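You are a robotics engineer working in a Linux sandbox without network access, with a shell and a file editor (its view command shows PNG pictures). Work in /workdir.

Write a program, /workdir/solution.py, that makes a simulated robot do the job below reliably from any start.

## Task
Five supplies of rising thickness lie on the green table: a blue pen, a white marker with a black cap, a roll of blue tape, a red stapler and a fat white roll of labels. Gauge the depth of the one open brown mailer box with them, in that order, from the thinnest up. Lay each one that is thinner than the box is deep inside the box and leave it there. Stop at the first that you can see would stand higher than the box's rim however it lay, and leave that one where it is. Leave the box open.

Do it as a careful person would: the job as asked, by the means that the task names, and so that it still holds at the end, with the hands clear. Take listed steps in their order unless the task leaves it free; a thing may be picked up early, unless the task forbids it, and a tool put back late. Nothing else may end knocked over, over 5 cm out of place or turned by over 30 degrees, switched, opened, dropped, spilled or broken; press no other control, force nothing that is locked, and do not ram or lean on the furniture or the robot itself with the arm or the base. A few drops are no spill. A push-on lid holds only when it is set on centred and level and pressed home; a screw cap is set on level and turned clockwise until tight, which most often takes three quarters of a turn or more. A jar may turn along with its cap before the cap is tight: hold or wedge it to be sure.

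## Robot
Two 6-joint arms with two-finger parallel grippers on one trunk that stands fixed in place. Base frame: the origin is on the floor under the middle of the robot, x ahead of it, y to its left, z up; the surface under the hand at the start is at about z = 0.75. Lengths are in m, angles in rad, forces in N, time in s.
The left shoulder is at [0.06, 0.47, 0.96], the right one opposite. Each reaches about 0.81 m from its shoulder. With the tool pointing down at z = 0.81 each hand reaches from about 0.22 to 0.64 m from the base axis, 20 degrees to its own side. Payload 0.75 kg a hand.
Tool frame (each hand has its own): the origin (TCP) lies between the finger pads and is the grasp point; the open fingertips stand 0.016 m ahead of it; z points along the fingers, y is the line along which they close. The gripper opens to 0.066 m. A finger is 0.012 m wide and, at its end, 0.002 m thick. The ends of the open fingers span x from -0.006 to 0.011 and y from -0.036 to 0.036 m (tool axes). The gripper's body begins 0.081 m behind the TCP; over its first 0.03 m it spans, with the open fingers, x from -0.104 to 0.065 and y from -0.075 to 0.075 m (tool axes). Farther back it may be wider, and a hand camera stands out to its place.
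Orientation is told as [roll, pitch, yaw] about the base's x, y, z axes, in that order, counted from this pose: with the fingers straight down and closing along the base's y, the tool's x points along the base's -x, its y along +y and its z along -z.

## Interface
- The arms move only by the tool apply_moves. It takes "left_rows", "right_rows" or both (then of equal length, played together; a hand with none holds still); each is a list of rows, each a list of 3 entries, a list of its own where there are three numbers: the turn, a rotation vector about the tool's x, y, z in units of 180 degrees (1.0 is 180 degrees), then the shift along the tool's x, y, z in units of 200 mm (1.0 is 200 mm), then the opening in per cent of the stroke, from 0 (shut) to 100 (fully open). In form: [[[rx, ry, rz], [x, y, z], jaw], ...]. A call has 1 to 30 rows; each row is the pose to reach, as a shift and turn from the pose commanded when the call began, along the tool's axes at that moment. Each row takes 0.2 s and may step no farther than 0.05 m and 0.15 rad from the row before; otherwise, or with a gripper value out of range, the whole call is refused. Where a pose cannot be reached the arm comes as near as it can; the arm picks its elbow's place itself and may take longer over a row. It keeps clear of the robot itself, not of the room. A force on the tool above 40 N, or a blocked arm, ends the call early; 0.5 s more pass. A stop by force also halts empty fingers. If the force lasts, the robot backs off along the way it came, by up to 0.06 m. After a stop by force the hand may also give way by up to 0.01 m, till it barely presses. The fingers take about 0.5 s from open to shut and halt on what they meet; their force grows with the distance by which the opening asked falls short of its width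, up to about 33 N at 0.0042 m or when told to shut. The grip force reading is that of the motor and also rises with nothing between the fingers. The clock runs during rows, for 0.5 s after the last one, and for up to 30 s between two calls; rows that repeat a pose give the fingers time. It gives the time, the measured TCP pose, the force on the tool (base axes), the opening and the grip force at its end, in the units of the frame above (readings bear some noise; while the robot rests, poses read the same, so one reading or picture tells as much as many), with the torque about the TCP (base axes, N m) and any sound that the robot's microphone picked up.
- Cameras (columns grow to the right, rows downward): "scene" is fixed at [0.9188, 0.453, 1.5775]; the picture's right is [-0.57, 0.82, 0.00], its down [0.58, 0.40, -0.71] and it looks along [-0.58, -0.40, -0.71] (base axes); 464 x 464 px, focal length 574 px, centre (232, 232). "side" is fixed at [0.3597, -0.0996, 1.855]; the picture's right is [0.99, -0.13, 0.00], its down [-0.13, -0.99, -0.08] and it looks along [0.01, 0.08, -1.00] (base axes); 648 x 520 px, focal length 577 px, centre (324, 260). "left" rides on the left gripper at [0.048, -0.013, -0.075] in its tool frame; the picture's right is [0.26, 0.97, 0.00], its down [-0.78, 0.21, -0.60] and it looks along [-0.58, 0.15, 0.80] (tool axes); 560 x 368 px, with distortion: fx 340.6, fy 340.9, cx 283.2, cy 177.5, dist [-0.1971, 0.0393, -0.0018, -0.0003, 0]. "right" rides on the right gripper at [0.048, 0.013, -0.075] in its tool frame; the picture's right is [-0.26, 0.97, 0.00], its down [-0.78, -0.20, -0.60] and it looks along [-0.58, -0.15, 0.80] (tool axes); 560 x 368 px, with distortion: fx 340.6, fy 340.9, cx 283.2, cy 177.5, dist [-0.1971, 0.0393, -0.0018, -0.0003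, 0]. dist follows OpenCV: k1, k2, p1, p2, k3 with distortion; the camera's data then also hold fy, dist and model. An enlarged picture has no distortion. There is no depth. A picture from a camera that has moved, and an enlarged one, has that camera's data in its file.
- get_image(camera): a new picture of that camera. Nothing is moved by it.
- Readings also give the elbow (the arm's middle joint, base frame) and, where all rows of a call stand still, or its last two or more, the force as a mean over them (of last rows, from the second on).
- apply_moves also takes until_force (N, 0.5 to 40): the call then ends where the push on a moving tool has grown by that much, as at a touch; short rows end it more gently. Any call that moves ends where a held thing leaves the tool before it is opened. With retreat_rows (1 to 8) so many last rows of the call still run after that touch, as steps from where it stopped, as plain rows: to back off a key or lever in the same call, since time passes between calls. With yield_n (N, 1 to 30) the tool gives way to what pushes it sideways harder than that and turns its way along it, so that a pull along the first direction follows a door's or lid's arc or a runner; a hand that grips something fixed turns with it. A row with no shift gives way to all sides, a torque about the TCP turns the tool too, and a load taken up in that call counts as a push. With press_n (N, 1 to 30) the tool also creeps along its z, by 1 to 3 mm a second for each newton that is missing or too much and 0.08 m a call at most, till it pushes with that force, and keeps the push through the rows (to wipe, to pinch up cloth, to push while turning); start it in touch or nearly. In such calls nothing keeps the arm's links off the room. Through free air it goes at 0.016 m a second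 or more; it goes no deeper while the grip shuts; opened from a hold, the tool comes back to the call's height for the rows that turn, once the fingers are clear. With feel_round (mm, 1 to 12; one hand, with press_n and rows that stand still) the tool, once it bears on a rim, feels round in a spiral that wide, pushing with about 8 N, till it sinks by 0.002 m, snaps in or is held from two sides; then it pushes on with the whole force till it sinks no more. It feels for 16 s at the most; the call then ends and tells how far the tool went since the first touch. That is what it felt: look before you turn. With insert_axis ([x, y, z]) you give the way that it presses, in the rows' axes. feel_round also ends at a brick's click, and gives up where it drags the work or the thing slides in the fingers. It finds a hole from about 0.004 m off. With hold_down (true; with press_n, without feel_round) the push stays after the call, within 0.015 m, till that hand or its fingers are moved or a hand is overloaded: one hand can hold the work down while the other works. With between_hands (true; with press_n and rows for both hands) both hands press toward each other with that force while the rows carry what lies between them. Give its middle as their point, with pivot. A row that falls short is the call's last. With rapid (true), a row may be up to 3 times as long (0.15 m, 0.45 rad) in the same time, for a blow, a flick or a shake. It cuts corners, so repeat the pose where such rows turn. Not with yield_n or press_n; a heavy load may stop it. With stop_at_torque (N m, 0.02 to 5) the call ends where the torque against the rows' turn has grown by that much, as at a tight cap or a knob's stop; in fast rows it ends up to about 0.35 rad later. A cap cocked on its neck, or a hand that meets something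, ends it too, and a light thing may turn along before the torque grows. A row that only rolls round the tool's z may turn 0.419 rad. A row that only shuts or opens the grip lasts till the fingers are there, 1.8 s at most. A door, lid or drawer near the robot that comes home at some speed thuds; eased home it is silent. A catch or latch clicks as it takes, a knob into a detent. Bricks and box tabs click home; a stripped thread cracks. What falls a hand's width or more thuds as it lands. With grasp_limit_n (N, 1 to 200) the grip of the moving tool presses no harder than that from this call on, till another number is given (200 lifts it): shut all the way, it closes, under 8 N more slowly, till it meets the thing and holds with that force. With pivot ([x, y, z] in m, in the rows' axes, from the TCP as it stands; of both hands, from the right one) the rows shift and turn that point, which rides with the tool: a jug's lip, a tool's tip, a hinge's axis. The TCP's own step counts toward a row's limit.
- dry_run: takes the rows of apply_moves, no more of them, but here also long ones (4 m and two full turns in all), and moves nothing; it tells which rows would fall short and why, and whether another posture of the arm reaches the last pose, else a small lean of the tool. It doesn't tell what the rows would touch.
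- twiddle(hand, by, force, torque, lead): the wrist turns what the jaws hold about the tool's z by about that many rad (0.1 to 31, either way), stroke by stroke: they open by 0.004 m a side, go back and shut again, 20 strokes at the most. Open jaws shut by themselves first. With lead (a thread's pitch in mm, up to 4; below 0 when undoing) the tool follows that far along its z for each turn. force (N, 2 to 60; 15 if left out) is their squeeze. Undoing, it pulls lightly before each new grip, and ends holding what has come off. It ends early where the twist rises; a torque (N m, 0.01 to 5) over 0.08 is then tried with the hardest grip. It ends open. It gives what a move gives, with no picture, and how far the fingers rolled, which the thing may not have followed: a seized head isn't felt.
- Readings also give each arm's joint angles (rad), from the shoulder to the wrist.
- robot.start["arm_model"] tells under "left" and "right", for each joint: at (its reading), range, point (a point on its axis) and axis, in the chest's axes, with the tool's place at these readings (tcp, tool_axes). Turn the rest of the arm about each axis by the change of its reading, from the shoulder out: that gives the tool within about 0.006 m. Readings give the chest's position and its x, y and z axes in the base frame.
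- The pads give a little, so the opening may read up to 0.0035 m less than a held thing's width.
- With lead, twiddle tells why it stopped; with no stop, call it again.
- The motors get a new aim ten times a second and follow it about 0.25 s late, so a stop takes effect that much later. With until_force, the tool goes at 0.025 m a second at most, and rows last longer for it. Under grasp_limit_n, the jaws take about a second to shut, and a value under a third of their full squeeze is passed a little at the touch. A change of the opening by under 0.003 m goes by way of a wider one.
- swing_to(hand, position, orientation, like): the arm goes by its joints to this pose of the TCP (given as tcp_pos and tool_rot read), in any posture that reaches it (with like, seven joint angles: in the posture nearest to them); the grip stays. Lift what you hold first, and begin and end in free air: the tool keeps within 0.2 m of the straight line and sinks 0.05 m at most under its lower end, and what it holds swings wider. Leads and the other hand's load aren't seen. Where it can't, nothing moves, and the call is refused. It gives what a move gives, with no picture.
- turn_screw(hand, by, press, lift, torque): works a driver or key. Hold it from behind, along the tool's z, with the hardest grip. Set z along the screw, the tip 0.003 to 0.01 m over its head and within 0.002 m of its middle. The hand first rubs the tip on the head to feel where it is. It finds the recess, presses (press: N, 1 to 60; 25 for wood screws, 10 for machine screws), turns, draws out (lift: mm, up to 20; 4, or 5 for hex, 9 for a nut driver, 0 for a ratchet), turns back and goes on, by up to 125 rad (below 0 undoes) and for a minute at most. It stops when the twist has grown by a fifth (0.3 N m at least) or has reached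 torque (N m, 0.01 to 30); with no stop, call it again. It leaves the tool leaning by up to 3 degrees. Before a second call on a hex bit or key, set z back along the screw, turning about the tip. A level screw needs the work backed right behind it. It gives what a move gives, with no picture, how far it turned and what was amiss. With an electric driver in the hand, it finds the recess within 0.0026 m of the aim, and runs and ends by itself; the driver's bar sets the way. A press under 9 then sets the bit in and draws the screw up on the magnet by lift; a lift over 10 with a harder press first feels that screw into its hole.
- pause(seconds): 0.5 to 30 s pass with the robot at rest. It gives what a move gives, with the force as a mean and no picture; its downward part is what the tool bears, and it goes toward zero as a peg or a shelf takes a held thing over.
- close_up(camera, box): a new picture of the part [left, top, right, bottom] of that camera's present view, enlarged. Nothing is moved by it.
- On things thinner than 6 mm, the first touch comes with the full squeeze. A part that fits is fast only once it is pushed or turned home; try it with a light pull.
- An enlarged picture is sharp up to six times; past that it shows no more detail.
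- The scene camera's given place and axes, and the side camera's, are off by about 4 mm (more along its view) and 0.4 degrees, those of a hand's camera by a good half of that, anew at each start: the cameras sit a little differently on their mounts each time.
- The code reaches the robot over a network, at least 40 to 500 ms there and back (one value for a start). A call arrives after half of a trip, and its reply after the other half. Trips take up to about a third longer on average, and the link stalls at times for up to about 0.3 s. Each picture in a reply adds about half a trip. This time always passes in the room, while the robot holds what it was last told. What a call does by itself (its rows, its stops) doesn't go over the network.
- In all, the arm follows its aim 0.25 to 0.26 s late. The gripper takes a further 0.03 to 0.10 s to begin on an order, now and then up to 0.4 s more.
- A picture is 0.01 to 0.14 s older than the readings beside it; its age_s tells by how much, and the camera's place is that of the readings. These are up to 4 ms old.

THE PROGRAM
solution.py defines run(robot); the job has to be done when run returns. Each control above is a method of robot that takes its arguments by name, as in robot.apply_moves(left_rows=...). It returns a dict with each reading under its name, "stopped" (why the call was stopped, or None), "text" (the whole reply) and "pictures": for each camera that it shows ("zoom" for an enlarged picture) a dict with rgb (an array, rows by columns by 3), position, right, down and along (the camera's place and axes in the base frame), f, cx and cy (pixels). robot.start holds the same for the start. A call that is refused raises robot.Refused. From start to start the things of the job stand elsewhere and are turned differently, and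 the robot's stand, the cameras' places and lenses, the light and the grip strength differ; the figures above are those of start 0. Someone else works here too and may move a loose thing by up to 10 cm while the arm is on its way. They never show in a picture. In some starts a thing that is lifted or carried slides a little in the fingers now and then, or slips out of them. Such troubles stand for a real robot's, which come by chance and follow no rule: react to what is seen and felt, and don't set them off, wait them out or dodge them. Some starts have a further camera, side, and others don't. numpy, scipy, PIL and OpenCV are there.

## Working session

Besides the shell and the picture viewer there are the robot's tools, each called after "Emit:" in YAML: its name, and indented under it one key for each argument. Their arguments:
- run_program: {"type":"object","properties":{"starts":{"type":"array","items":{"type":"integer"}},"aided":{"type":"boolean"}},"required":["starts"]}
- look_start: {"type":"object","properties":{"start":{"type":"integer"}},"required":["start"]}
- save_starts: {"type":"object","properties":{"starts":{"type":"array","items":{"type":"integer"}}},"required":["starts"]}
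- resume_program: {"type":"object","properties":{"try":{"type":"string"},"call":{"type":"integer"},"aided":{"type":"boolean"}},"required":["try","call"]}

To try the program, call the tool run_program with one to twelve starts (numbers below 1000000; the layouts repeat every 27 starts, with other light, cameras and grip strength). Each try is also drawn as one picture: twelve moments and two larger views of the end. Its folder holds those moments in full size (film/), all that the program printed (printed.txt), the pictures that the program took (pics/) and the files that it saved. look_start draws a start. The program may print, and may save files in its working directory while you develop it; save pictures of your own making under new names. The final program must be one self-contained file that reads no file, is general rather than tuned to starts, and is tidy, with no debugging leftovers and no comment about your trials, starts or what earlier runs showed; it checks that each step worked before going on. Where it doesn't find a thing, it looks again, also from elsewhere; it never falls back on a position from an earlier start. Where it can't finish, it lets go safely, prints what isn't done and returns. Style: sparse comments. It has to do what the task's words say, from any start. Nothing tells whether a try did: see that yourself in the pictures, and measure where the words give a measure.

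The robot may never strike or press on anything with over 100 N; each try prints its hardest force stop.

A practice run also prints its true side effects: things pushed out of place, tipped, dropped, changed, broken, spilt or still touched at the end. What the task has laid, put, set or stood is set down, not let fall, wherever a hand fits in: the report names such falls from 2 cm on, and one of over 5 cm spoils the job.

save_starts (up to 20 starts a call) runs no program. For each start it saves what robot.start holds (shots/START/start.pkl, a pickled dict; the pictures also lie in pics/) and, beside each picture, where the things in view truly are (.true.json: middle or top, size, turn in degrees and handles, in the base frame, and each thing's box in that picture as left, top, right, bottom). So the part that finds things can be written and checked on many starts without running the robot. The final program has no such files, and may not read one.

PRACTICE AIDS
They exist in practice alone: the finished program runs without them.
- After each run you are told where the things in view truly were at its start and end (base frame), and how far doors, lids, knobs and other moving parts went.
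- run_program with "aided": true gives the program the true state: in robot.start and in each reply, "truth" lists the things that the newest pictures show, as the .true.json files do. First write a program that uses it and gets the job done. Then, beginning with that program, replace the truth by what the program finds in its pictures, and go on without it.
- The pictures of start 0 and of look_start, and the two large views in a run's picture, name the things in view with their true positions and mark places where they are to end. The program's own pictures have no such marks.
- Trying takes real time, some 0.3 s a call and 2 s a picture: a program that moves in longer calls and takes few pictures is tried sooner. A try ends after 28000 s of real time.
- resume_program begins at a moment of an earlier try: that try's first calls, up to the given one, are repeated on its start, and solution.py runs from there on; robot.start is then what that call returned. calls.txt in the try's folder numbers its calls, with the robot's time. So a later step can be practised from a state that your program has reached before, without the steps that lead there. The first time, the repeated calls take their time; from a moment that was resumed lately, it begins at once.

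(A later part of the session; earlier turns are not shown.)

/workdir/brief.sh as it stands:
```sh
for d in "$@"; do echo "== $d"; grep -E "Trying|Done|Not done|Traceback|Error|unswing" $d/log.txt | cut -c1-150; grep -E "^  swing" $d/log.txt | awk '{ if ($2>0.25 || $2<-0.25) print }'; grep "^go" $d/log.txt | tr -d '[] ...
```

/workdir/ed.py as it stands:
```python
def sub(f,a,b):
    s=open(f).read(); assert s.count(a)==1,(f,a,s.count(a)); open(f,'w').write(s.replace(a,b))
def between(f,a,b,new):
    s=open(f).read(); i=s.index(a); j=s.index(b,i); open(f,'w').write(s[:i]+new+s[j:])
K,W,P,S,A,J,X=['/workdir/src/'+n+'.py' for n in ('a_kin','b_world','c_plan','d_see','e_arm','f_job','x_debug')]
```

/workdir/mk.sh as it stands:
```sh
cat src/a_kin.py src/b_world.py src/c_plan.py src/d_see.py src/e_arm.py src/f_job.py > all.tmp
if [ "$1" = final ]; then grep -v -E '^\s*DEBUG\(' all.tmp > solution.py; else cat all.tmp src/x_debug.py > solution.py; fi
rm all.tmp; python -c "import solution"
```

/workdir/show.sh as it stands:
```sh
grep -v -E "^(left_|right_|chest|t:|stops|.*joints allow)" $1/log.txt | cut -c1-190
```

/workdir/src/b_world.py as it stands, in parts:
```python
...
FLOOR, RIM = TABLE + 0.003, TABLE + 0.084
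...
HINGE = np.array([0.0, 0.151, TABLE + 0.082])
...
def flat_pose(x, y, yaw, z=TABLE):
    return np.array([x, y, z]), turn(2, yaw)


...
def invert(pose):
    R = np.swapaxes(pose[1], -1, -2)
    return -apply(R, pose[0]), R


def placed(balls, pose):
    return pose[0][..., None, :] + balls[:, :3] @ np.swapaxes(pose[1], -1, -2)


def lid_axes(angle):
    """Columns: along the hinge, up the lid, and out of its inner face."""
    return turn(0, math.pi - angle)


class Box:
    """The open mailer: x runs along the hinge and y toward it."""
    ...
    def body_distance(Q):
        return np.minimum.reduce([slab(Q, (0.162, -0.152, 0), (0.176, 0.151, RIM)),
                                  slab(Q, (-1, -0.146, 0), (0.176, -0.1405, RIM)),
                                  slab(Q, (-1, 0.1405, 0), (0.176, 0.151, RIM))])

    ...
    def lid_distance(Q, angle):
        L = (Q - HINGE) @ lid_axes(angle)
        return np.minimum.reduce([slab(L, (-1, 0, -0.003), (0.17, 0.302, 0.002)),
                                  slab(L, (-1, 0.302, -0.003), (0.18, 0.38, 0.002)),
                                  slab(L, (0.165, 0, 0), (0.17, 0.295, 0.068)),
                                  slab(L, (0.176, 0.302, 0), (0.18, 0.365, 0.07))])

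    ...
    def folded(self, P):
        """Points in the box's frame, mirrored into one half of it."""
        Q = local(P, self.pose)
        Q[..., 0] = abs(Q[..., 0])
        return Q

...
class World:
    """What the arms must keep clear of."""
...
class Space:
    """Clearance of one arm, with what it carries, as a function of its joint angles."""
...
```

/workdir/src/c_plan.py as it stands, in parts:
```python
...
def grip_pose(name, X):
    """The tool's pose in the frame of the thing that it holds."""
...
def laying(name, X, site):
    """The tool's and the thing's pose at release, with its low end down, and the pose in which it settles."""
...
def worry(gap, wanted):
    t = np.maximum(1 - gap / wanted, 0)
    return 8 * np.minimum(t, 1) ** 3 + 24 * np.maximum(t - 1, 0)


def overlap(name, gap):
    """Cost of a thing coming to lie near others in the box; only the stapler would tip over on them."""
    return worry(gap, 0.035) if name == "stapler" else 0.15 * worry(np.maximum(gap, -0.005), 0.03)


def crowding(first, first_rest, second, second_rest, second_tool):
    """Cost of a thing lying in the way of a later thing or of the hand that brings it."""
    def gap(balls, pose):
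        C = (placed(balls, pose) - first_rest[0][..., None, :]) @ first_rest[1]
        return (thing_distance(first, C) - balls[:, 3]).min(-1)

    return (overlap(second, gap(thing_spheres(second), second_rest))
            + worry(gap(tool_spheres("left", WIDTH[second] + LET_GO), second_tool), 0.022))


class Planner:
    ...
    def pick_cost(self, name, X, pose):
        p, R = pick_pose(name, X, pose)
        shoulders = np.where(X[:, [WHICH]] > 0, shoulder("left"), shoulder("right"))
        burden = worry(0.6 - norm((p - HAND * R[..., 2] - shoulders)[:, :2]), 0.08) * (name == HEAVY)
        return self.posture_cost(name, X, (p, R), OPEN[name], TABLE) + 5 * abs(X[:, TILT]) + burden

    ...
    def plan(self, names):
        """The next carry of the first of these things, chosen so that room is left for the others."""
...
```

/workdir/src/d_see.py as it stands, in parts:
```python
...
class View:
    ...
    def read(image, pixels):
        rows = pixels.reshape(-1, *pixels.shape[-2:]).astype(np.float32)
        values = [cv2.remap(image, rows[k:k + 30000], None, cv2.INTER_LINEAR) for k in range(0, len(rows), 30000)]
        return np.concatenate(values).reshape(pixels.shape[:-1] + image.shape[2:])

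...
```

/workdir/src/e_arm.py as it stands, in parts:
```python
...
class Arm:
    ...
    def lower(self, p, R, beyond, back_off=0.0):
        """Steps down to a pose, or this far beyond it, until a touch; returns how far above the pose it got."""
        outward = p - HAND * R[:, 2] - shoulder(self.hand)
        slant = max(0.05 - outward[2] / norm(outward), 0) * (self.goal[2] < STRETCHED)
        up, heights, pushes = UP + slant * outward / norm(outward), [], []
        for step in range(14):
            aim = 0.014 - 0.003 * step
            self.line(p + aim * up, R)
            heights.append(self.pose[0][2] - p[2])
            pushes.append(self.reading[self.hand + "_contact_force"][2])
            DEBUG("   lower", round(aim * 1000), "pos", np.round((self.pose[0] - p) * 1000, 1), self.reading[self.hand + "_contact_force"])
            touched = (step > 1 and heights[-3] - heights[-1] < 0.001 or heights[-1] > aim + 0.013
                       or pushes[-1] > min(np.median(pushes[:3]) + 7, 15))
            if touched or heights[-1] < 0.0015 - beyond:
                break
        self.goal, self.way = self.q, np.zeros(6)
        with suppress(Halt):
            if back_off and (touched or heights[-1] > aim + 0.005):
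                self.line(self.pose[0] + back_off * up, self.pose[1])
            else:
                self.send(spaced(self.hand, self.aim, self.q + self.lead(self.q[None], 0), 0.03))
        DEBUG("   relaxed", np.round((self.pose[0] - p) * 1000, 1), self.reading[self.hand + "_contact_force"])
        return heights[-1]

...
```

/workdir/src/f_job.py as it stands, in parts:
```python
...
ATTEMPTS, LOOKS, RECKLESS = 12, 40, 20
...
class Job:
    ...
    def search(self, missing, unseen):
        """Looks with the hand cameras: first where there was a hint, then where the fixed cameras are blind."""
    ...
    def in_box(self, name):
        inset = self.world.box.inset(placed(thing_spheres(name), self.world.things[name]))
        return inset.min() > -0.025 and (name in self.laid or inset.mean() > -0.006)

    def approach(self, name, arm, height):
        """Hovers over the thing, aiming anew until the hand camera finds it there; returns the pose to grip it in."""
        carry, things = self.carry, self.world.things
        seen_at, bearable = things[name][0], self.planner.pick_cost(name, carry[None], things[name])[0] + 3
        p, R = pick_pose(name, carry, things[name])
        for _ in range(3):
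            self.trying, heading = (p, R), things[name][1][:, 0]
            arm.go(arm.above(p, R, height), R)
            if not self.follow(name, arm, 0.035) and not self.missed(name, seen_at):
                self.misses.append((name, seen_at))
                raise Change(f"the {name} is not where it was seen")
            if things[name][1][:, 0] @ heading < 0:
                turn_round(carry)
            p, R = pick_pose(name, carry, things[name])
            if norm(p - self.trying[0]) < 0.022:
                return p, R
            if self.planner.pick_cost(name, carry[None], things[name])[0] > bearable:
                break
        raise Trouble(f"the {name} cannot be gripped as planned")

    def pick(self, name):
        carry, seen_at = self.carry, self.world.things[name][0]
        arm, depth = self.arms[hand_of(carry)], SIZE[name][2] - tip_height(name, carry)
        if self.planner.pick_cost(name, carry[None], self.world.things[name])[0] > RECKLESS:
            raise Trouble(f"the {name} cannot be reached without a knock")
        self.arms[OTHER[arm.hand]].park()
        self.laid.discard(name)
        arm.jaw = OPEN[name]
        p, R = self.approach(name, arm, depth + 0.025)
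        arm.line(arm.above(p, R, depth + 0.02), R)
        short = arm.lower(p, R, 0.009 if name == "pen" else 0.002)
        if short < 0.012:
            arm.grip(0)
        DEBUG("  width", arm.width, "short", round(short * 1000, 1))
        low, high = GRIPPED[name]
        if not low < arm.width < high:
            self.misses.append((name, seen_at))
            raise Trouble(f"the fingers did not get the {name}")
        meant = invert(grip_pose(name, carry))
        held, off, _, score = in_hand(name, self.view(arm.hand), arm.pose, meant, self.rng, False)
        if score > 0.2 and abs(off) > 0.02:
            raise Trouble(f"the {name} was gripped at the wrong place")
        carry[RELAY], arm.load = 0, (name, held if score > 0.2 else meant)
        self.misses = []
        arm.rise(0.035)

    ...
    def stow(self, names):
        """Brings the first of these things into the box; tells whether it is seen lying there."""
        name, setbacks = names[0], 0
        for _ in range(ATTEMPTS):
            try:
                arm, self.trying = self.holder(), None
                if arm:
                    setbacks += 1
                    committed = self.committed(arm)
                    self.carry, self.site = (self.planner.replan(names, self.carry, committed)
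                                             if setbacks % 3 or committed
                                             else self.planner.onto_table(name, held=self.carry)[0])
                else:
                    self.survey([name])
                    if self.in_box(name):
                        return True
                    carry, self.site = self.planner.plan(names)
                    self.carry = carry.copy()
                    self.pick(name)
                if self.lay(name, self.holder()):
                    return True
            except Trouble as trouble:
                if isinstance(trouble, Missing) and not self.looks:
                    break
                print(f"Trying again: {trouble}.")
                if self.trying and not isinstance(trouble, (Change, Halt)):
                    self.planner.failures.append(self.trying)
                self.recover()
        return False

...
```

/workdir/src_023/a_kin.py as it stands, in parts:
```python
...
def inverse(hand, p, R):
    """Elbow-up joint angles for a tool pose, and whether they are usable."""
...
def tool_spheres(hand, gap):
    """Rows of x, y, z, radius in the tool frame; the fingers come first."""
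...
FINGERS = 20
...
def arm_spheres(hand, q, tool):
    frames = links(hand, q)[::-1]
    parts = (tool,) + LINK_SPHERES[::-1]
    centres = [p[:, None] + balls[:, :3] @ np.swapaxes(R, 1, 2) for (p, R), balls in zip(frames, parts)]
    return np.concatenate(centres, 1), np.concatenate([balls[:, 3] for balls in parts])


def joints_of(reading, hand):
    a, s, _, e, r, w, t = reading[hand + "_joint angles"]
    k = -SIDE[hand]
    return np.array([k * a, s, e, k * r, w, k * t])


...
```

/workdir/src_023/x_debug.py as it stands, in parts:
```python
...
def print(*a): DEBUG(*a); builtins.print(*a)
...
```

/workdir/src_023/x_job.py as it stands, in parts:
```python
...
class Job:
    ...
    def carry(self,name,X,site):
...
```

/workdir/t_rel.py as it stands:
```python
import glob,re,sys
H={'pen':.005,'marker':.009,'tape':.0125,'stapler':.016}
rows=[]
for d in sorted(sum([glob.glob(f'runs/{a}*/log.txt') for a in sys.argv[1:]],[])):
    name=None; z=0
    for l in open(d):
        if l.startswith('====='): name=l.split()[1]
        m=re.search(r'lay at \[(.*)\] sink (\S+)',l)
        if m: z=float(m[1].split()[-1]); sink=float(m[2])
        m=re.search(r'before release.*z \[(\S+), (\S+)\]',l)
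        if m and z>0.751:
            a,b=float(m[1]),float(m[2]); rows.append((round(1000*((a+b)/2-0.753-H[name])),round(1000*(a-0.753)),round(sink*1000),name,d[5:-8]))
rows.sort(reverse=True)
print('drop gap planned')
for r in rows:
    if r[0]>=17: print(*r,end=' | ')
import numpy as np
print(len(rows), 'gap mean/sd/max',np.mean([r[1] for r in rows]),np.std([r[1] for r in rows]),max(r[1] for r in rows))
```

Emit:
run_program:
  starts: [9,36,47]
  aided: true

```text
start 9: the program ran to its end; ended at 728 s after 278 calls; force stops 0; side effects: tape roll was dropped, not set down; stapler was dropped, not set down; picture: runs/024_start9/film.png
truly, at the start (base frame, m): pen middle [0.313, 0.076, 0.755], turned 15.0 degrees; mailer box top [0.685, -0.004, 0.753], turned 95.0 degrees; marker pen middle [0.406, -0.085, 0.759], turned 168.0 degrees; masking tape middle [0.297, 0.353, 0.762], turned -91.0 degrees; stapler middle [0.247, -0.288, 0.766], turned -47.0 degrees; front flap middle [0.4, -0.031, 1.144], turned to 87.2 degrees (shut 0.0, open 90.0); dust flap middle [0.489, 0.146, 0.98], turned to 0.0 degrees (shut 0.0, open 60.0); dust flap middle [0.52, -0.187, 0.98], turned to 0.2 degrees (shut 0.0, open 60.0); mailer box lid middle [0.473, -0.024, 0.968], turned to 114.4 degrees (shut 0.0, open 112.0); stapler arm middle [0.248, -0.289, 0.791], turned to -0.0 degrees (shut 0.0, open 9.0); label roll middle [0.353, -0.45, 0.803], turned -90.0 degrees
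truly, at the end (base frame, m): pen middle [0.674, -0.107, 0.757], turned 177.0 degrees; mailer box top [0.687, -0.007, 0.753], turned 95.0 degrees; marker pen middle [0.687, -0.167, 0.761], turned -175.0 degrees; masking tape middle [0.653, 0.066, 0.765], turned 34.0 degrees; stapler middle [0.715, -0.102, 0.778], turned -124.0 degrees; label roll middle [0.353, -0.45, 0.803], turned -90.0 degrees; dust flap middle [0.494, 0.146, 0.98], turned to 5.0 degrees (shut 0.0, open 60.0); front flap middle [0.409, -0.032, 1.147], turned to 88.2 degrees (shut 0.0, open 90.0)
truly, parts that move: front flap turns from 0 (shut) to 90 (open) degrees: 87.2 at the start, 0 to 88.2 on the way, 88.2 at the end; dust flap turns from 0 (shut) to 60 (open) degrees: 0 at the start, 0 to 0.4 on the way, 0.4 at the end; dust flap turns from 0 (shut) to 60 (open) degrees: 0.2 at the start, 0.2 to 0.5 on the way, 0.5 at the end; mailer box lid turns from 0 (shut) to 112 (open) degrees: 114.4 at the start, 112.8 to 114.4 on the way, 113.1 at the end; stapler arm turns from 0 (shut) to 9 (open) degrees: -0 at the start, -0 to 5.3 on the way, -0 at the end; dust flap turns from 0 (shut) to 60 (open) degrees: 0 at the start, 0 to 5 on the way, 5 at the end; front flap turns from 0 (shut) to 90 (open) degrees: 87.2 at the start, 87.2 to 87.2 on the way, 87.2 at the end; front flap turns from 0 (shut) to 90 (open) degrees: 0 at the start, 0 to 0 on the way, 0 at the end
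The box is 79 mm deep: it takes the pen, marker, tape, stapler.
Trying again: the right arm halted (stopped in row 10 (right hand): the held thing left the tool; the commanded pose is now the measured one).
Trying again: the left arm halted (stopped in row 13 (left hand): the held thing left the tool; the commanded pose is now the measured one).
Trying again: there is no free path for the right arm.
Trying again: there is no free path for the right arm.
Trying again: there is no free path for the right arm.
Trying again: there is no free path for the right arm.
Done.

start 36: the program ran to its end; ended at 736 s after 313 calls; force stops 0; side effects: none; picture: runs/024_start36/film.png
truly, at the start (base frame, m): pen middle [0.313, 0.076, 0.755], turned 15.0 degrees; mailer box top [0.684, -0.009, 0.753], turned 97.0 degrees; marker pen middle [0.406, -0.085, 0.759], turned 168.0 degrees; masking tape middle [0.297, 0.353, 0.762], turned -91.0 degrees; stapler middle [0.247, -0.288, 0.766], turned -47.0 degrees; front flap middle [0.402, -0.042, 1.145], turned to 87.7 degrees (shut 0.0, open 90.0); mailer box lid middle [0.474, -0.034, 0.969], turned to 114.0 degrees (shut 0.0, open 112.0); dust flap middle [0.486, 0.136, 0.98], turned to 0.5 degrees (shut 0.0, open 60.0); dust flap middle [0.525, -0.196, 0.98], turned to 0.2 degrees (shut 0.0, open 60.0); stapler arm middle [0.248, -0.289, 0.791], turned to -0.0 degrees (shut 0.0, open 9.0); label roll middle [0.353, -0.45, 0.803], turned -90.0 degrees
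truly, at the end (base frame, m): pen middle [0.623, 0.066, 0.757], turned 129.0 degrees; mailer box top [0.685, -0.01, 0.753], turned 97.0 degrees; marker pen middle [0.602, 0.056, 0.762], turned 127.0 degrees; masking tape middle [0.734, -0.11, 0.765], turned -70.0 degrees; stapler middle [0.71, 0.037, 0.769], turned 121.0 degrees; dust flap middle [0.489, 0.14, 0.98], turned to 6.2 degrees (shut 0.0, open 60.0); label roll middle [0.353, -0.45, 0.803], turned -90.0 degrees; front flap middle [0.408, -0.042, 1.147], turned to 88.2 degrees (shut 0.0, open 90.0)
truly, parts that move: front flap turns from 0 (shut) to 90 (open) degrees: 87.7 at the start, 0 to 88.2 on the way, 88.2 at the end; mailer box lid turns from 0 (shut) to 112 (open) degrees: 114 at the start, 112.2 to 114.1 on the way, 113 at the end; dust flap turns from 0 (shut) to 60 (open) degrees: 0.5 at the start, 0.5 to 1.1 on the way, 1.1 at the end; dust flap turns from 0 (shut) to 60 (open) degrees: 0.2 at the start, 0.2 to 0.8 on the way, 0.8 at the end; stapler arm turns from 0 (shut) to 9 (open) degrees: -0 at the start, -0 to 8.7 on the way, -0 at the end; dust flap turns from 0 (shut) to 60 (open) degrees: 1.1 at the start, 0.8 to 6.2 on the way, 6.2 at the end; front flap turns from 0 (shut) to 90 (open) degrees: 87.1 at the start, 87.1 to 87.1 on the way, 87.1 at the end; front flap turns from 0 (shut) to 90 (open) degrees: 0 at the start, 0 to 0 on the way, 0 at the end
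The box is 80 mm deep: it takes the pen, marker, tape, stapler.
Trying again: the pen is not where it was seen.
Trying again: the left arm halted (stopped in row 1 (left hand): the held thing left the tool; the commanded pose is now the measured one).
Done.

start 47: the program ran to its end; ended at 601 s after 243 calls; force stops 0; side effects: none; picture: runs/024_start47/film.png
truly, at the start (base frame, m): pen middle [0.307, 0.162, 0.755], turned -68.0 degrees; mailer box top [0.65, 0.023, 0.753], turned 100.0 degrees; marker pen middle [0.243, -0.106, 0.759], turned -71.0 degrees; masking tape middle [0.368, 0.458, 0.762], turned -24.0 degrees; stapler middle [0.368, -0.229, 0.766], turned 137.0 degrees; dust flap middle [0.447, 0.156, 0.981], turned to 0.0 degrees (shut 0.0, open 60.0); mailer box lid middle [0.446, -0.015, 0.97], turned to 112.2 degrees (shut 0.0, open 112.0); front flap middle [0.379, -0.027, 1.148], turned to 90.0 degrees (shut 0.0, open 90.0); dust flap middle [0.508, -0.173, 0.981], turned to 0.0 degrees (shut 0.0, open 60.0); stapler arm middle [0.367, -0.228, 0.791], turned to -0.0 degrees (shut 0.0, open 9.0); label roll middle [0.32, -0.358, 0.803], turned -90.0 degrees; bagged navy top middle [0.617, 0.477, 0.782], turned -88.0 degrees; mailer box middle [0.649, 0.023, 0.792], turned 100.0 degrees; bagged checked shirt middle [0.672, 0.491, 0.763], turned -89.0 degrees
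truly, at the end (base frame, m): pen middle [0.689, 0.117, 0.757], turned -73.0 degrees; mailer box top [0.65, 0.023, 0.753], turned 100.0 degrees; marker pen middle [0.582, 0.058, 0.762], turned -59.0 degrees; masking tape middle [0.705, 0.136, 0.773], turned 131.0 degrees; stapler middle [0.661, 0.044, 0.769], turned -59.0 degrees; label roll middle [0.32, -0.358, 0.803], turned -90.0 degrees; dust flap middle [0.45, 0.158, 0.981], turned to 3.7 degrees (shut 0.0, open 60.0); front flap middle [0.385, -0.026, 1.151], turned to 90.6 degrees (shut 0.0, open 90.0); mailer box lid middle [0.449, -0.014, 0.972], turned to 111.0 degrees (shut 0.0, open 112.0)
truly, parts that move: dust flap turns from 0 (shut) to 60 (open) degrees: 0 at the start, 0 to 0 on the way, 0 at the end; mailer box lid turns from 0 (shut) to 112 (open) degrees: 112.2 at the start, 110.7 to 112.2 on the way, 111 at the end; front flap turns from 0 (shut) to 90 (open) degrees: 90 at the start, 0 to 90.6 on the way, 90.6 at the end; dust flap turns from 0 (shut) to 60 (open) degrees: 0 at the start, 0 to 0 on the way, 0 at the end; stapler arm turns from 0 (shut) to 9 (open) degrees: -0 at the start, -0 to 6.9 on the way, -0 at the end; dust flap turns from 0 (shut) to 60 (open) degrees: 0 at the start, 0 to 3.7 on the way, 3.7 at the end; front flap turns from 0 (shut) to 90 (open) degrees: 0 at the start, 0 to 0 on the way, 0 at the end; front flap turns from 0 (shut) to 90 (open) degrees: 0 at the start, 0 to 0 on the way, 0 at the end
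The box is 80 mm deep: it takes the pen, marker, tape, stapler.
Done.
```

```bash
cd /workdir && python t_rel.py 024; sh show.sh runs/024_start9 | sed -n '/===== tape/,$p' | grep -v -E "spot|in hand|^ +\[|^STOP|^stopped|plan stapler.*(9|1[0-9])\.[0-9]+$" | awk '/lower/{l=l" "$2":"$(NF-3);next} {if(l!="")print "   lower" l; l=""; print}' | cut -c1-150
```

```text
drop gap planned
56 22 26 stapler 024_start9 | 47 6 37 pen 024_start9 | 45 11 36 marker 024_start47 | 41 3 37 tape 024_start36 | 41 3 37 pen 024_start47 | 41 -1 36 marker 024_start9 | 38 -1 37 stapler 024_start36 | 37 5 29 tape 024_start47 | 35 13 20 stapler 024_start47 | 30 -3 37 marker 024_start36 | 24 -7 37 pen 024_start36 | 11 gap mean/sd/max 4.636363636363637 7.842457027705345 22
===== tape
go right room [   4.   76.   41. 1012.] ends [ 4. 91.] len 1215 s e [-0.24  2.14]
go left room [  44.  174.  102. 1012.] ends [ 44. 119.] len 708 s e [-0.24  2.14]
box [ 0.684 -0.019] [ 95.3 112.8] 0.0794 0.53 False | err [ -3. -12.] 0.3 lid 113.8
   plan tape [ 0.71  -1.    -0.998  0.575  0.    -0.072 -3.31  -0.033  0.094  0.047 -3.266 -0.651  0.542] 14.19
go left room [  46.   40.   71. 1012.] ends [119.  76.] len 630 s e [0.15 2.29]
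  follow tape [-0.6 -3.7  0.  -5.5] 0.47 0.49 | err [-6. -9.] 0 tilt 0 z [0.75, 0.775]
   lower 14:16.6] 11:12.8] 8:10.6] 5:7.2] 2:4.4] -1:1.4] -4:-2.2]
   relaxed [ 1.3 -0.8 -2. ] [-3.6, 3.8, -3.3]
  width 0.017 short -2.2
  lay at [ 0.621  0.013 -1.978  0.753] sink 0.037
go left room [40. 38. 58. 48.] ends [60. 40.] len 855 s e [1.11 0.38]
   backstop 946 [0.11 0.27 1.  ] [ 1.29  0.84  1.11 -2.04  1.4   0.49] [ 45. 177.  94. -10. 176.  99.]
go right room [  44.  155.   94. 1012.] ends [91. 44.] len 783 s e [0.82 1.24]
go left room [  7. 113.   6.  58.] ends [41.  8.] len 291 s e [1.11 0.38]
   TEXT 182 stopped in row 13 (left hand): the held thing left the tool; the commanded pose is now the measured one
Trying again: the left arm halted (stopped in row 13 (left hand): the held thing left the tool; the commanded pose is now the measured one).
go left room [  30.  177.   22. 1012.] ends [ 30. 100.] len 1131 s e [-0.24  2.14]
go right room [  45.  160.   94. 1012.] ends [45. 91.] len 783 s e [-0.24  2.14]
box [ 0.684 -0.019] [ 95.3 112.4] 0.0793 0.54 False | err [ -3. -12.] 0.3 lid 112.9
===== stapler
box [ 0.683 -0.019] [ 95.3 112.4] 0.0792 0.54 False | err [ -4. -12.] 0.3 lid 112.9
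   plan stapler [-0.757 -0.616  0.406  0.795  0.011  0.693  0.    -0.092 -0.032  0.103  1.753  0.146  0.091] 30.48
go right room [  45.   35.   81. 1012.] ends [97. 45.] len 792 s e [0.2  2.28]
  follow stapler [ -7.    6.3 184.5   6.5] 0.39 0.52 | err [-14.  -6.] -175 tilt 0 z [0.75, 0.782]
   lower 14:17.2] 11:13.8] 8:10.2] 5:7.8] 2:3.9] -1:1.2] -4:-2.4]
   relaxed [ 2.6  2.4 -2.4] [-7.2, -0.4, -3.1]
  width 0.0349 short -2.4
  lay at [ 0.647 -0.047  0.288  0.753] sink 0.011
Trying again: there is no free path for the right arm.
   plan stapler [-0.757  0.    -0.406  0.795 -0.011 -0.693  0.     0.092 -0.039  0.085 -1.487 -0.195  0.098] 30.53
  lay at [ 0.669 -0.051  0.157  0.753] sink 0.014
Trying again: there is no free path for the right arm.
   plan stapler [-0.757  0.    -0.406  0.795 -0.011 -0.693  0.     0.092 -0.046  0.064 -1.386 -0.436 -0.009] 30.85
  lay at [ 0.706 -0.048  0.281  0.753] sink 0.029
Trying again: there is no free path for the right arm.
   relay stapler [-0.757  0.    -0.406  0.795 -0.011 -0.693  0.     0.092 -0.08  -0.335  2.     0.     0.   ] 0.0
  lay at [ 0.257 -0.287  2.     0.75 ] sink 0.0
go right room [21. 24. 79. 44.] ends [21. 49.] len 192 s e [-0.01  2.39]
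box [ 0.684 -0.019] [ 95.3 112.4] 0.0794 0.55 False | err [ -3. -12.] 0.3 lid 112.9
  swing -0.15 0 planned slope 0.0 | err [-19.  -1.] -174 tilt 4 z [0.853, 0.892]
go right room [38. 30. 84. 72.] ends [49. 38.] len 147 s e [0.22 2.44]
   lower 14:17.6] 11:14.8] 8:11.2] 5:8.6] 2:5.1] -1:2.1] -4:0.4] -7:-1.9] -10:-3.2]
   relaxed [10.6  4.9 -1.4] [-7.8, -2.4, -4.3]
  before release 0.0352 | err [-27.  -1.] -172 tilt 2 z [0.75, 0.783]
  follow stapler [10.4 11.  -2.5  2.5] 0.56 0.63 | err [-17.  10.] -175 tilt 0 z [0.75, 0.782]
go right room [  47.   18.   85. 1012.] ends [56. 97.] len 846 s e [-0.24  2.14]
box [ 0.684 -0.019] [ 95.3 112.4] 0.0791 0.55 False | err [ -3. -12.] 0.3 lid 112.9
   plan stapler [-0.151 -0.963  0.907  0.534 -0.015  0.598  0.     0.033 -0.042  0.065  1.671  0.579 -0.076] 31.33
go right room [  46.   37.   86. 1012.] ends [97. 59.] len 780 s e [0.05 2.45]
  follow stapler [ -5.7  17.4 185.3   3. ] 0.41 0.44 | err [-11.   4.] -175 tilt 0 z [0.75, 0.782]
   lower 14:17.5] 11:14.6] 8:] 5:8.2] 2:5.1] -1:] -4:-1.6]
   relaxed [ 3.7  4.4 -0.1] [-7.2, -0.8, -2.2]
  width 0.034 short -1.6
  lay at [ 0.692 -0.052  0.143  0.753] sink 0.036
Trying again: there is no free path for the right arm.
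   plan stapler [-0.151  0.    -0.907  0.534  0.015 -0.598  0.    -0.033 -0.119  0.019 -0.804 -0.384  0.096] 31.92
  lay at [ 0.709 -0.096  0.821  0.753] sink 0.026
go right room [40. 33. 45. 37.] ends [54. 41.] len 876 s e [1.09 0.53]
   backstop 640 [0.07 0.27 1.  ] [-1.25  0.74  1.35  2.    1.68 -0.06] [ 49. 177. 100.  -6. 175. 102.]
go left room [  47.  160.  100. 1012.] ends [124.  49.] len 744 s e [0.76 1.41]
go right room [ 19. 105.  36.  49.] ends [40. 19.] len 69 s e [1.09 0.53]
box [ 0.682 -0.011] [ 95.3 112.3] 0.0789 0.47 False | err [-5. -4.] 0.3 lid 112.9
  swing -0.15 0 planned slope -0.38 | err [-1. 18.] -173 tilt 28 z [0.849, 0.944]
go right room [-3. 37. 36. 32.] ends [18. -3.] len 123 s e [1.14 0.66]
   lower 14:17.9] 11:13.5] 8:12.5] 5:9.7] 2:9.8] -1:9.7]
   relaxed [ 2.6  5.9 19.4] [-1.3, 0.1, -11.7]
  before release 0.0342 | err [-3. 12.] -172 tilt 29 z [0.775, 0.874]
  follow stapler [-0.1  0.   4.6 -3. ] 0.0 0.0 | err [-6.  6.] 176 tilt 8 z [0.752, 0.804]
go right room [   7.   64.   49. 1012.] ends [ 7. 97.] len 1239 s e [-0.24  2.14]
go left room [  49.  164.  100. 1012.] ends [ 49. 124.] len 744 s e [-0.24  2.14]
box [ 0.683 -0.008] [ 95.1 112.4] 0.0792 0.52 False | err [-4. -1.] 0.1 lid 113.1
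box [ 0.683 -0.009] [ 95.1 112.4] 0.0793 0.52 False | err [-4. -2.] 0.1 lid 113.1
Done.
```

View /workdir/runs/024_start9/film.png

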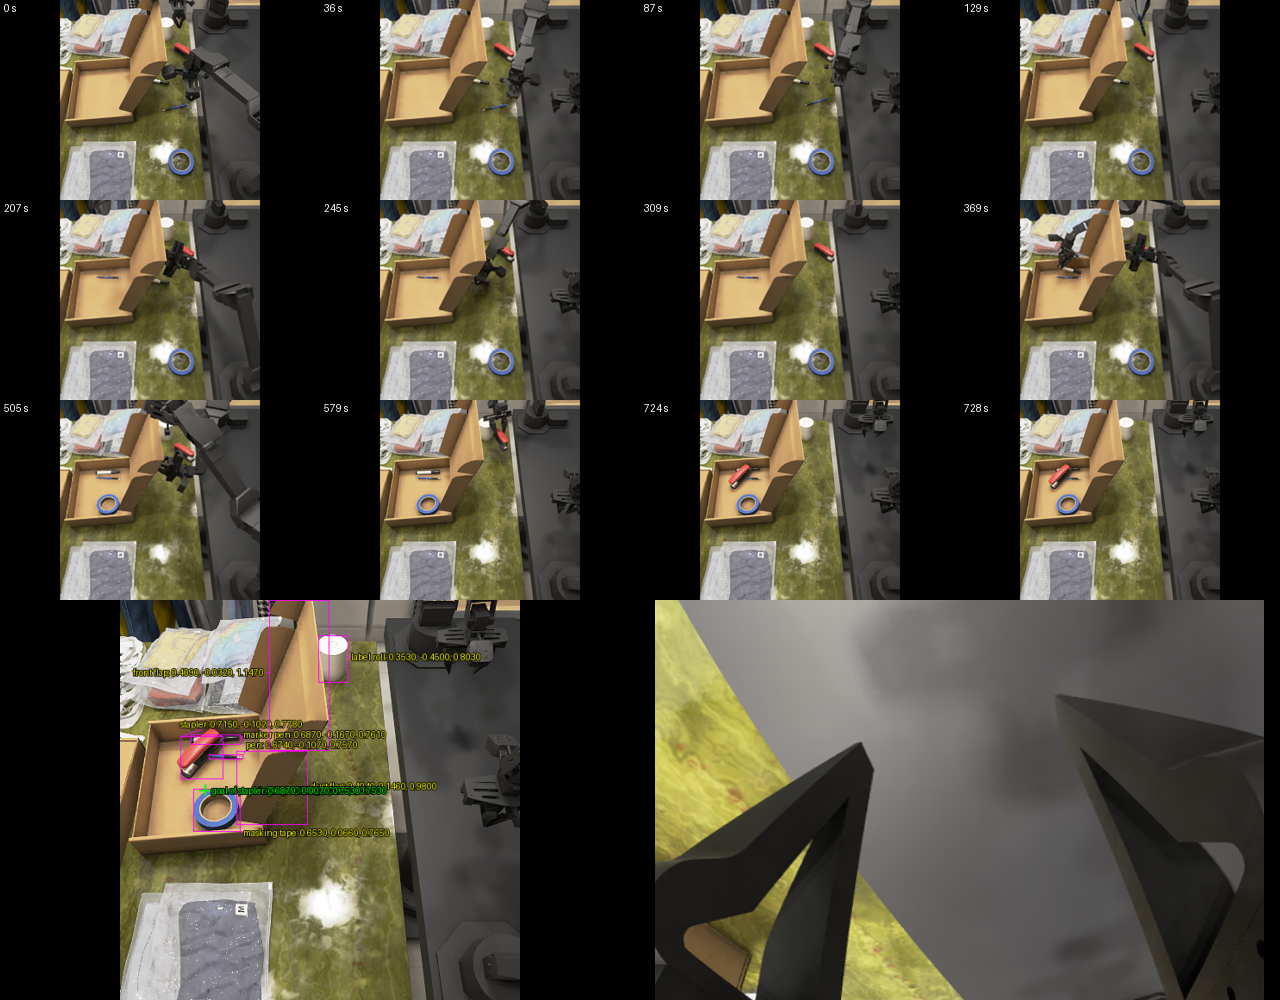

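```bash
cd /workdir && sed -n '178,186p' runs/024_start9/calls.txt | cut -c1-260; sh show.sh runs/024_start9 | grep -B12 -A3 "TEXT 182" | cut -c1-200; grep -A24 "TEXT 182" runs/024_start9/log.txt | grep -E "^(left_|t:)" | cut -c1-150; ls runs/024_start9/film
```

```text
178 459.9 s apply_moves
179 465.0 s apply_moves
180 466.6 s apply_moves
181 474.6 s apply_moves
182 477.7 s apply_moves
183 478.5 s swing_to
184 479.9 s apply_moves
185 491.6 s apply_moves
186 498.2 s apply_moves
   lower 2 pos [ 0.8 -1.1  4.4] [1.2, -0.1, 6.6]
   lower -1 pos [ 0.9 -1.1  1.4] [2.1, -0.7, 6.7]
   lower -4 pos [ 0.8 -1.3 -2.2] [2.3, -1.7, 6.2]
   relaxed [ 1.3 -0.8 -2. ] [-3.6, 3.8, -3.3]
  width 0.017 short -2.2
      [173 left t=432 cpu=88]
   in hand [-0.97  1.38  0.33  0.    0.  ] [-0.06  0.06  0.23  0.23  0.23  0.23  0.23  0.23  0.23  0.23  0.23  0.23  0.23  0.01  0.01]
  lay at [ 0.621  0.013 -1.978  0.753] sink 0.037
go left room [40. 38. 58. 48.] ends [60. 40.] len 855 s e [1.11 0.38]
   backstop 946 [0.11 0.27 1.  ] [ 1.29  0.84  1.11 -2.04  1.4   0.49] [ 45. 177.  94. -10. 176.  99.]
go right room [  44.  155.   94. 1012.] ends [91. 44.] len 783 s e [0.82 1.24]
go left room [  7. 113.   6.  58.] ends [41.  8.] len 291 s e [1.11 0.38]
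   TEXT 182 stopped in row 13 (left hand): the held thing left the tool; the commanded pose is now the measured one
STOP t: 477.7
stopped in row 13 (left hand): the held thing left the tool; the commanded pose is now the measured one
Trying again: the left arm halted (stopped in row 13 (left hand): the held thing left the tool; the commanded pose is now the measured one).
left_tcp_pos: [0.6827, 0.0846, 0.9815]
left_tool_rot: [0.707, -0.693, -1.854]
left_contact_force: [-26.2, 12.2, -3.0]
left_torque: [-0.17, -0.19, 0.12]
left_gripper_width: 0.0
left_gripper_force: 21.0
left_joint angles: [0.454, 1.011, 0.0, 0.463, 0.513, 0.846, -1.311]
left_elbow: [0.3186, 0.3454, 1.0704]
00_0s.png
01_36s.png
02_87s.png
03_129s.png
04_207s.png
05_245s.png
06_309s.png
07_369s.png
08_505s.png
09_579s.png
10_724s.png
11_728s.png
```

```bash
cd /workdir && cat > t_tmp.py <<'E'
from lib import *
X=np.array([0.71,-1,-0.998,0.575,0,-0.072,-3.31,-0.033,0.094,0.047,-3.266,-0.651,0.542])
q=joints_of({'left_joint angles':[0.454, 1.011, 0.0, 0.463, 0.513, 0.846, -1.311]},'left')
B=Box(0.687,-0.007,math.radians(95),math.radians(113.5)); W=World(); W.box=B
sp=Space(W,'left',0.017,('tape',invert(grip_pose('tape',X))))
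def rep(q):
    C,r=arm_spheres('left',q[None],sp.tool); Q=B.folded(C[0]); n=len(sp.tool)
    for nm,sl in (('fingers',slice(0,20)),('body',slice(20,n-14)),('tape',slice(n-14,n)),('links',slice(n,None))):
        l=(Box.lid_distance(Q,B.state[3])-r)[sl]; w=(Box.body_distance(Q)-r)[sl]
        print(f'{nm:8s} lid {l.min()*1e3:4.0f} ({l.argmin()}) at', ((Q[sl][l.argmin()]-HINGE)@lid_axes(B.state[3])).round(3), f'wall {w.min()*1e3:4.0f}', 'lowest',(C[0,sl,2]-r[sl]).min().round(3))
rep(q)
tool,pose,rest,sink=laying('tape',X,flat_pose(0.684,-0.019,math.radians(95.3),FLOOR)); print('release',tool[0]); rep(inverse('left',*tool)[0])
E
python t_tmp.py; for s in 9 36 47; do echo $s; sh brief.sh runs/024_start$s | tail -1; done; sh show.sh runs/024_start36 | grep -B9 -A1 "left the tool; the commanded pose is now the measured one$" | head -24 | cut -c1-150; sh show.sh runs/024_start9 | grep -B7 -m1 "TEXT.*left the tool" | cut -c1-150
```

```text
fingers  lid   89 (9) at [0.134 0.11  0.168] wall  136 lowest 0.959
body     lid   42 (1) at [0.149 0.123 0.124] wall  141 lowest 0.974
tape     lid   75 (9) at [0.096 0.041 0.123] wall   88 lowest 0.906
links    lid   59 (11) at [0.245 0.247 0.111] wall  208 lowest 0.968
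release [0.647 0.037 0.833]
fingers  lid   55 (9) at [ 0.096 -0.009  0.082] wall   54 lowest 0.811
body     lid   21 (18) at [0.127 0.036 0.103] wall    8 lowest 0.835
tape     lid   36 (13) at [ 0.017 -0.036  0.035] wall   15 lowest 0.758
links    lid    8 (7) at [0.19  0.1   0.098] wall   66 lowest 0.899
9
min room -7.
36
min room -24.
47
min room -7.
   lower 2 pos [-1.  -1.8  1.1] [6.9, -9.4, 10.1]
   lower -1 pos [-0.9 -1.8  1. ] [4.2, -5.8, 11.3]
   lower -4 pos [-0.8 -1.9  0.8] [2.5, -2.9, 15.4]
   relaxed [-0.9 -1.7  1.2] [-1.4, 1.1, 2.4]
  width 0.0158 short 0.8
      [112 left t=256 cpu=56]
   in hand [ 0.59  0.35 -0.01  0.01  0.  ] [ 0.06  0.06  0.06  0.11  0.22  0.29  0.3   0.3   0.3   0.3   0.17  0.17  0.15  0.03 -0.02]
  lay at [0.609 0.051 2.27  0.753] sink 0.037
go left room [30. 42. 32. 13.] ends [46. 40.] len 1359 s e [1.1  0.48]
   TEXT 114 stopped in row 1 (left hand): the held thing left the tool; the commanded pose is now the measured one
STOP t: 266.4
stopped in row 1 (left hand): the held thing left the tool; the commanded pose is now the measured one
Trying again: the left arm halted (stopped in row 1 (left hand): the held thing left the tool; the commanded pose is now the measured one).
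   lower -4 pos [ 0.3  0.2 -0.2] [2.8, 10.5, 12.7]
   relaxed [ 0.5 -0.1 -0.3] [-2.8, -4.6, -1.9]
  width 0.0108 short -0.2
      [21 right t=58 cpu=19]
   in hand [ 1.01 -1.79  0.63 -0.   -0.  ] [0.21 0.24 0.29 0.29 0.33 0.37 0.33 0.36 0.33 0.37 0.32 0.19 0.18 0.17 0.18]
  lay at [ 0.666 -0.11   3.052  0.753] sink 0.037
go right room [28. 40. 33. 19.] ends [53. 41.] len 1101 s e [1.06 0.47]
   TEXT 23 stopped in row 10 (right hand): the held thing left the tool; the commanded pose is now the measured one
```

```bash
cd /workdir && cat > t_slips.py <<'E'
import glob,re,sys
tot=0;n=0
for d in sorted(sum([glob.glob(f'runs/{a}*/log.txt') for a in sys.argv[1:]],[])):
    name=None;t=0;t0=None;plan='';L=open(d).read().split('\n');out=[];car=0
    for i,l in enumerate(L):
        if l.startswith('====='): name=l.split()[1]
        m=re.search(r'(plan|relay) %s \[(.*)\]'%name,l)
        if m: plan=m[2].split()
        m=re.search(r' t=(\d+)',l)
        if m: t=int(m[1])
        if l.startswith('  lay at') and t0 is None: t0=t
        if l.startswith('  before release') and t0: car+=t-t0; t0=None
        if ('TEXT' in l and 'left the tool' in l) or 'slipped out' in l:
            blk='\n'.join(L[i:i+22]); h='left' if 'left hand' in l else 'right'
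            ts=re.search(r'STOP t: (\S+)',blk); p=re.search(h+r'_tcp_pos: (.*)',blk)
            out.append(f'   {name} lv {plan[3]} along {plan[4]} after {float(ts[1])-t0 if ts and t0 else -1:.0f}s at {p[1] if p else ""}'); t0=None
    tot+=car
    if out: print(d[5:-8],'carried',car); print('\n'.join(out))
    n+=1
print(n,tot)
E
python t_slips.py 0; grep -l -E "left the tool|slipped" runs/01[23]*/printed.txt | wc -l; grep -h -E "left the tool|slipped" runs/01[23]*/printed.txt | cut -c1-100;  grep -l -E "left the tool|slipped" runs/01[23]*/printed.txt
```

```text
017_start3 carried 254
   pen lv 0. along -0.05 after 14s at [0.262, 0.0992, 0.9705]
017_start9 carried 177
   tape lv 0.821 along 0. after 11s at [0.2923, -0.019, 0.894]
023_start36 carried 418
   stapler lv 0.392 along 0.007 after 12s at [0.343, 0.2935, 0.841]
023_start44 carried 196
   stapler lv -0.66 along 0. after 50s at [0.3183, -0.0157, 0.8129]
023_start53 carried 181
   tape lv 0.681 along 0. after 7s at [0.4894, 0.3868, 0.862]
024_start36 carried 301
   marker lv 0. along -0.045 after 10s at [0.344, 0.043, 0.8088]
024_start9 carried 284
   pen lv 0. along -0.05 after 11s at [0.2919, 0.033, 0.8676]
   tape lv 0.575 along 0. after 46s at [0.6827, 0.0846, 0.9815]
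34 6157
1
Trying again: the marker slipped out of the fingers.
runs/013_start12/printed.txt
```

```bash
cd /workdir && for s in 36 47; do sh show.sh runs/024_start$s | grep -E "^go .* room \[ *-|=====|lay at|backstop" | cut -c1-120; done
```

```text
===== pen
go left room [ -11.  127.   87. 1012.] ends [-11. 120.] len 534 s e [-0.24  2.14]
go right room [ -24.  127.   75. 1012.] ends [-24.  91.] len 543 s e [-0.24  2.14]
  lay at [0.641 0.057 2.29  0.753] sink 0.037
   backstop 928 [0.01 0.27 0.97] [ 1.23  0.62  1.48 -1.94  1.51 -0.2 ] [ 44. 175. 102. -11. 177. 104.]
go left room [  -1.   79.   47. 1012.] ends [ -1. 120.] len 1200 s e [-0.24  2.14]
===== marker
  lay at [ 0.342  0.024 -1.649  0.75 ] sink 0.0
  lay at [0.609 0.051 2.27  0.753] sink 0.037
  lay at [0.609 0.051 2.271 0.753] sink 0.037
   backstop 936 [-0.12  0.27  0.98] [ 1.07  0.4   1.98 -2.1   1.61 -0.36] [ 48. 144.  98.  -7. 165.  99.]
go left room [-0. 71. 20. 41.] ends [40. -0.] len 189 s e [1.1  0.47]
go left room [-3. 31. 20. 38.] ends [-0. -3.] len 63 s e [1.14 0.51]
go left room [  -2.   82.   20. 1012.] ends [ -2. 124.] len 1305 s e [-0.24  2.14]
===== tape
  lay at [ 0.303  0.009 -1.191  0.75 ] sink 0.0
  lay at [ 0.713 -0.089 -1.604  0.753] sink 0.037
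   backstop 600 [0.09 0.27 0.99] [-1.22  0.54  1.69  2.07  1.53 -0.18] [ 49. 166. 101.  -6. 177. 103.]
go right room [-2. 43. 49. 31.] ends [15. -2.] len 348 s e [1.11 0.7 ]
go right room [  -1.   76.   58. 1012.] ends [-1. 97.] len 1269 s e [-0.24  2.14]
===== stapler
  lay at [0.322 0.1   1.153 0.75 ] sink 0.0
  lay at [0.706 0.052 2.156 0.753] sink 0.037
   backstop 1008 [-0.11  0.27  0.92] [ 1.14  0.35  1.84 -1.82  1.49 -0.05] [ 47. 165. 103.  -8. 177. 105.]
===== pen
go left room [  -7.  127.   96. 1012.] ends [ -7. 124.] len 783 s e [-0.24  2.14]
go right room [  -6.  122.   78. 1012.] ends [-6. 97.] len 480 s e [-0.24  2.14]
  lay at [ 0.683  0.109 -1.124  0.753] sink 0.037
   backstop 972 [0.02 0.27 0.94] [ 1.3   0.51  1.52 -1.8   1.3   0.18] [ 48. 177. 105.  -7. 177. 108.]
===== marker
  lay at [ 0.321  0.065 -2.013  0.75 ] sink 0.0
  lay at [ 0.579  0.055 -1.071  0.753] sink 0.036
   backstop 967 [0.   0.27 0.99] [ 1.27  0.55  1.63 -2.07  1.45 -0.51] [ 49. 143.  98.  -6. 161.  99.]
===== tape
  lay at [ 0.708  0.133 -1.09   0.753] sink 0.029
   backstop 996 [0.02 0.27 0.91] [ 1.29  0.42  1.58 -1.76  1.13 -0.05] [ 46. 177. 111.  -9. 177. 113.]
===== stapler
  lay at [ 0.311 -0.115 -1.579  0.75 ] sink 0.0
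  lay at [ 0.648  0.05  -1.059  0.753] sink 0.02
   backstop 980 [-0.04  0.27  0.96] [ 1.26  0.54  1.62 -1.95  1.55 -0.17] [ 48. 134. 102.  -7. 156. 103.]
```

```bash
cd /workdir && cat > p3.py <<'E'
from ed import *
between(P,'def overlap(name, gap):','def crowding','''def overlap(name, gap):
    """Cost of a thing coming to lie near or on others in the box; on the tape, the stapler would reach the rim."""
    if name == "stapler":
        return np.interp(gap, (-0.026, -0.019, 0, 0.008, 0.018, 0.035), (18, 8, 6, 3.6, 0.9, 0))
    return 0.15 * worry(np.maximum(gap, -0.005), 0.03)


''')
sub(A,'''        with suppress(Halt):
            if back_off and (touched or heights[-1] > aim + 0.005):
''','''        tips = placed(tool_spheres(self.hand, self.width)[:FINGERS], self.pose)[:, 2].min()
        with suppress(Halt):
            if back_off and tips < FLOOR + 0.022 and (touched or heights[-1] > aim + 0.005):
''')
sub(J,'''        name, setbacks = names[0], 0
''','''        name, setbacks, regrips = names[0], 0, 0
''')
sub(J,'''                    if self.in_box(name):
                        return True
                    carry, self.site = self.planner.plan(names)
                    self.carry = carry.copy()
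''','''                    inside = self.in_box(name)
                    if inside and (name in self.laid or regrips == 2):
                        return True
                    carry, self.site = self.planner.plan(names)
                    self.carry, regrips = carry.copy(), regrips + inside
                    # What has fallen into the box is laid anew, if the hand can get at it there.
                    if inside and self.effort(name) > RECKLESS / 2:
                        return True
''')
sub(J,'''    def approach(self, name, arm, height):''','''    def effort(self, name):
        return self.planner.pick_cost(name, self.carry[None], self.world.things[name])[0]

    def approach(self, name, arm, height):''')
sub(J,'things[name][0], self.planner.pick_cost(name, carry[None], things[name])[0] + 3','things[name][0], self.effort(name) + 3')
sub(J,'if self.planner.pick_cost(name, carry[None], things[name])[0] > bearable:','if self.effort(name) > bearable:')
sub(J,'if self.planner.pick_cost(name, carry[None], self.world.things[name])[0] > RECKLESS:','if self.effort(name) > RECKLESS:')
E
python p3.py && sh mk.sh
```

```text
(no output)
```

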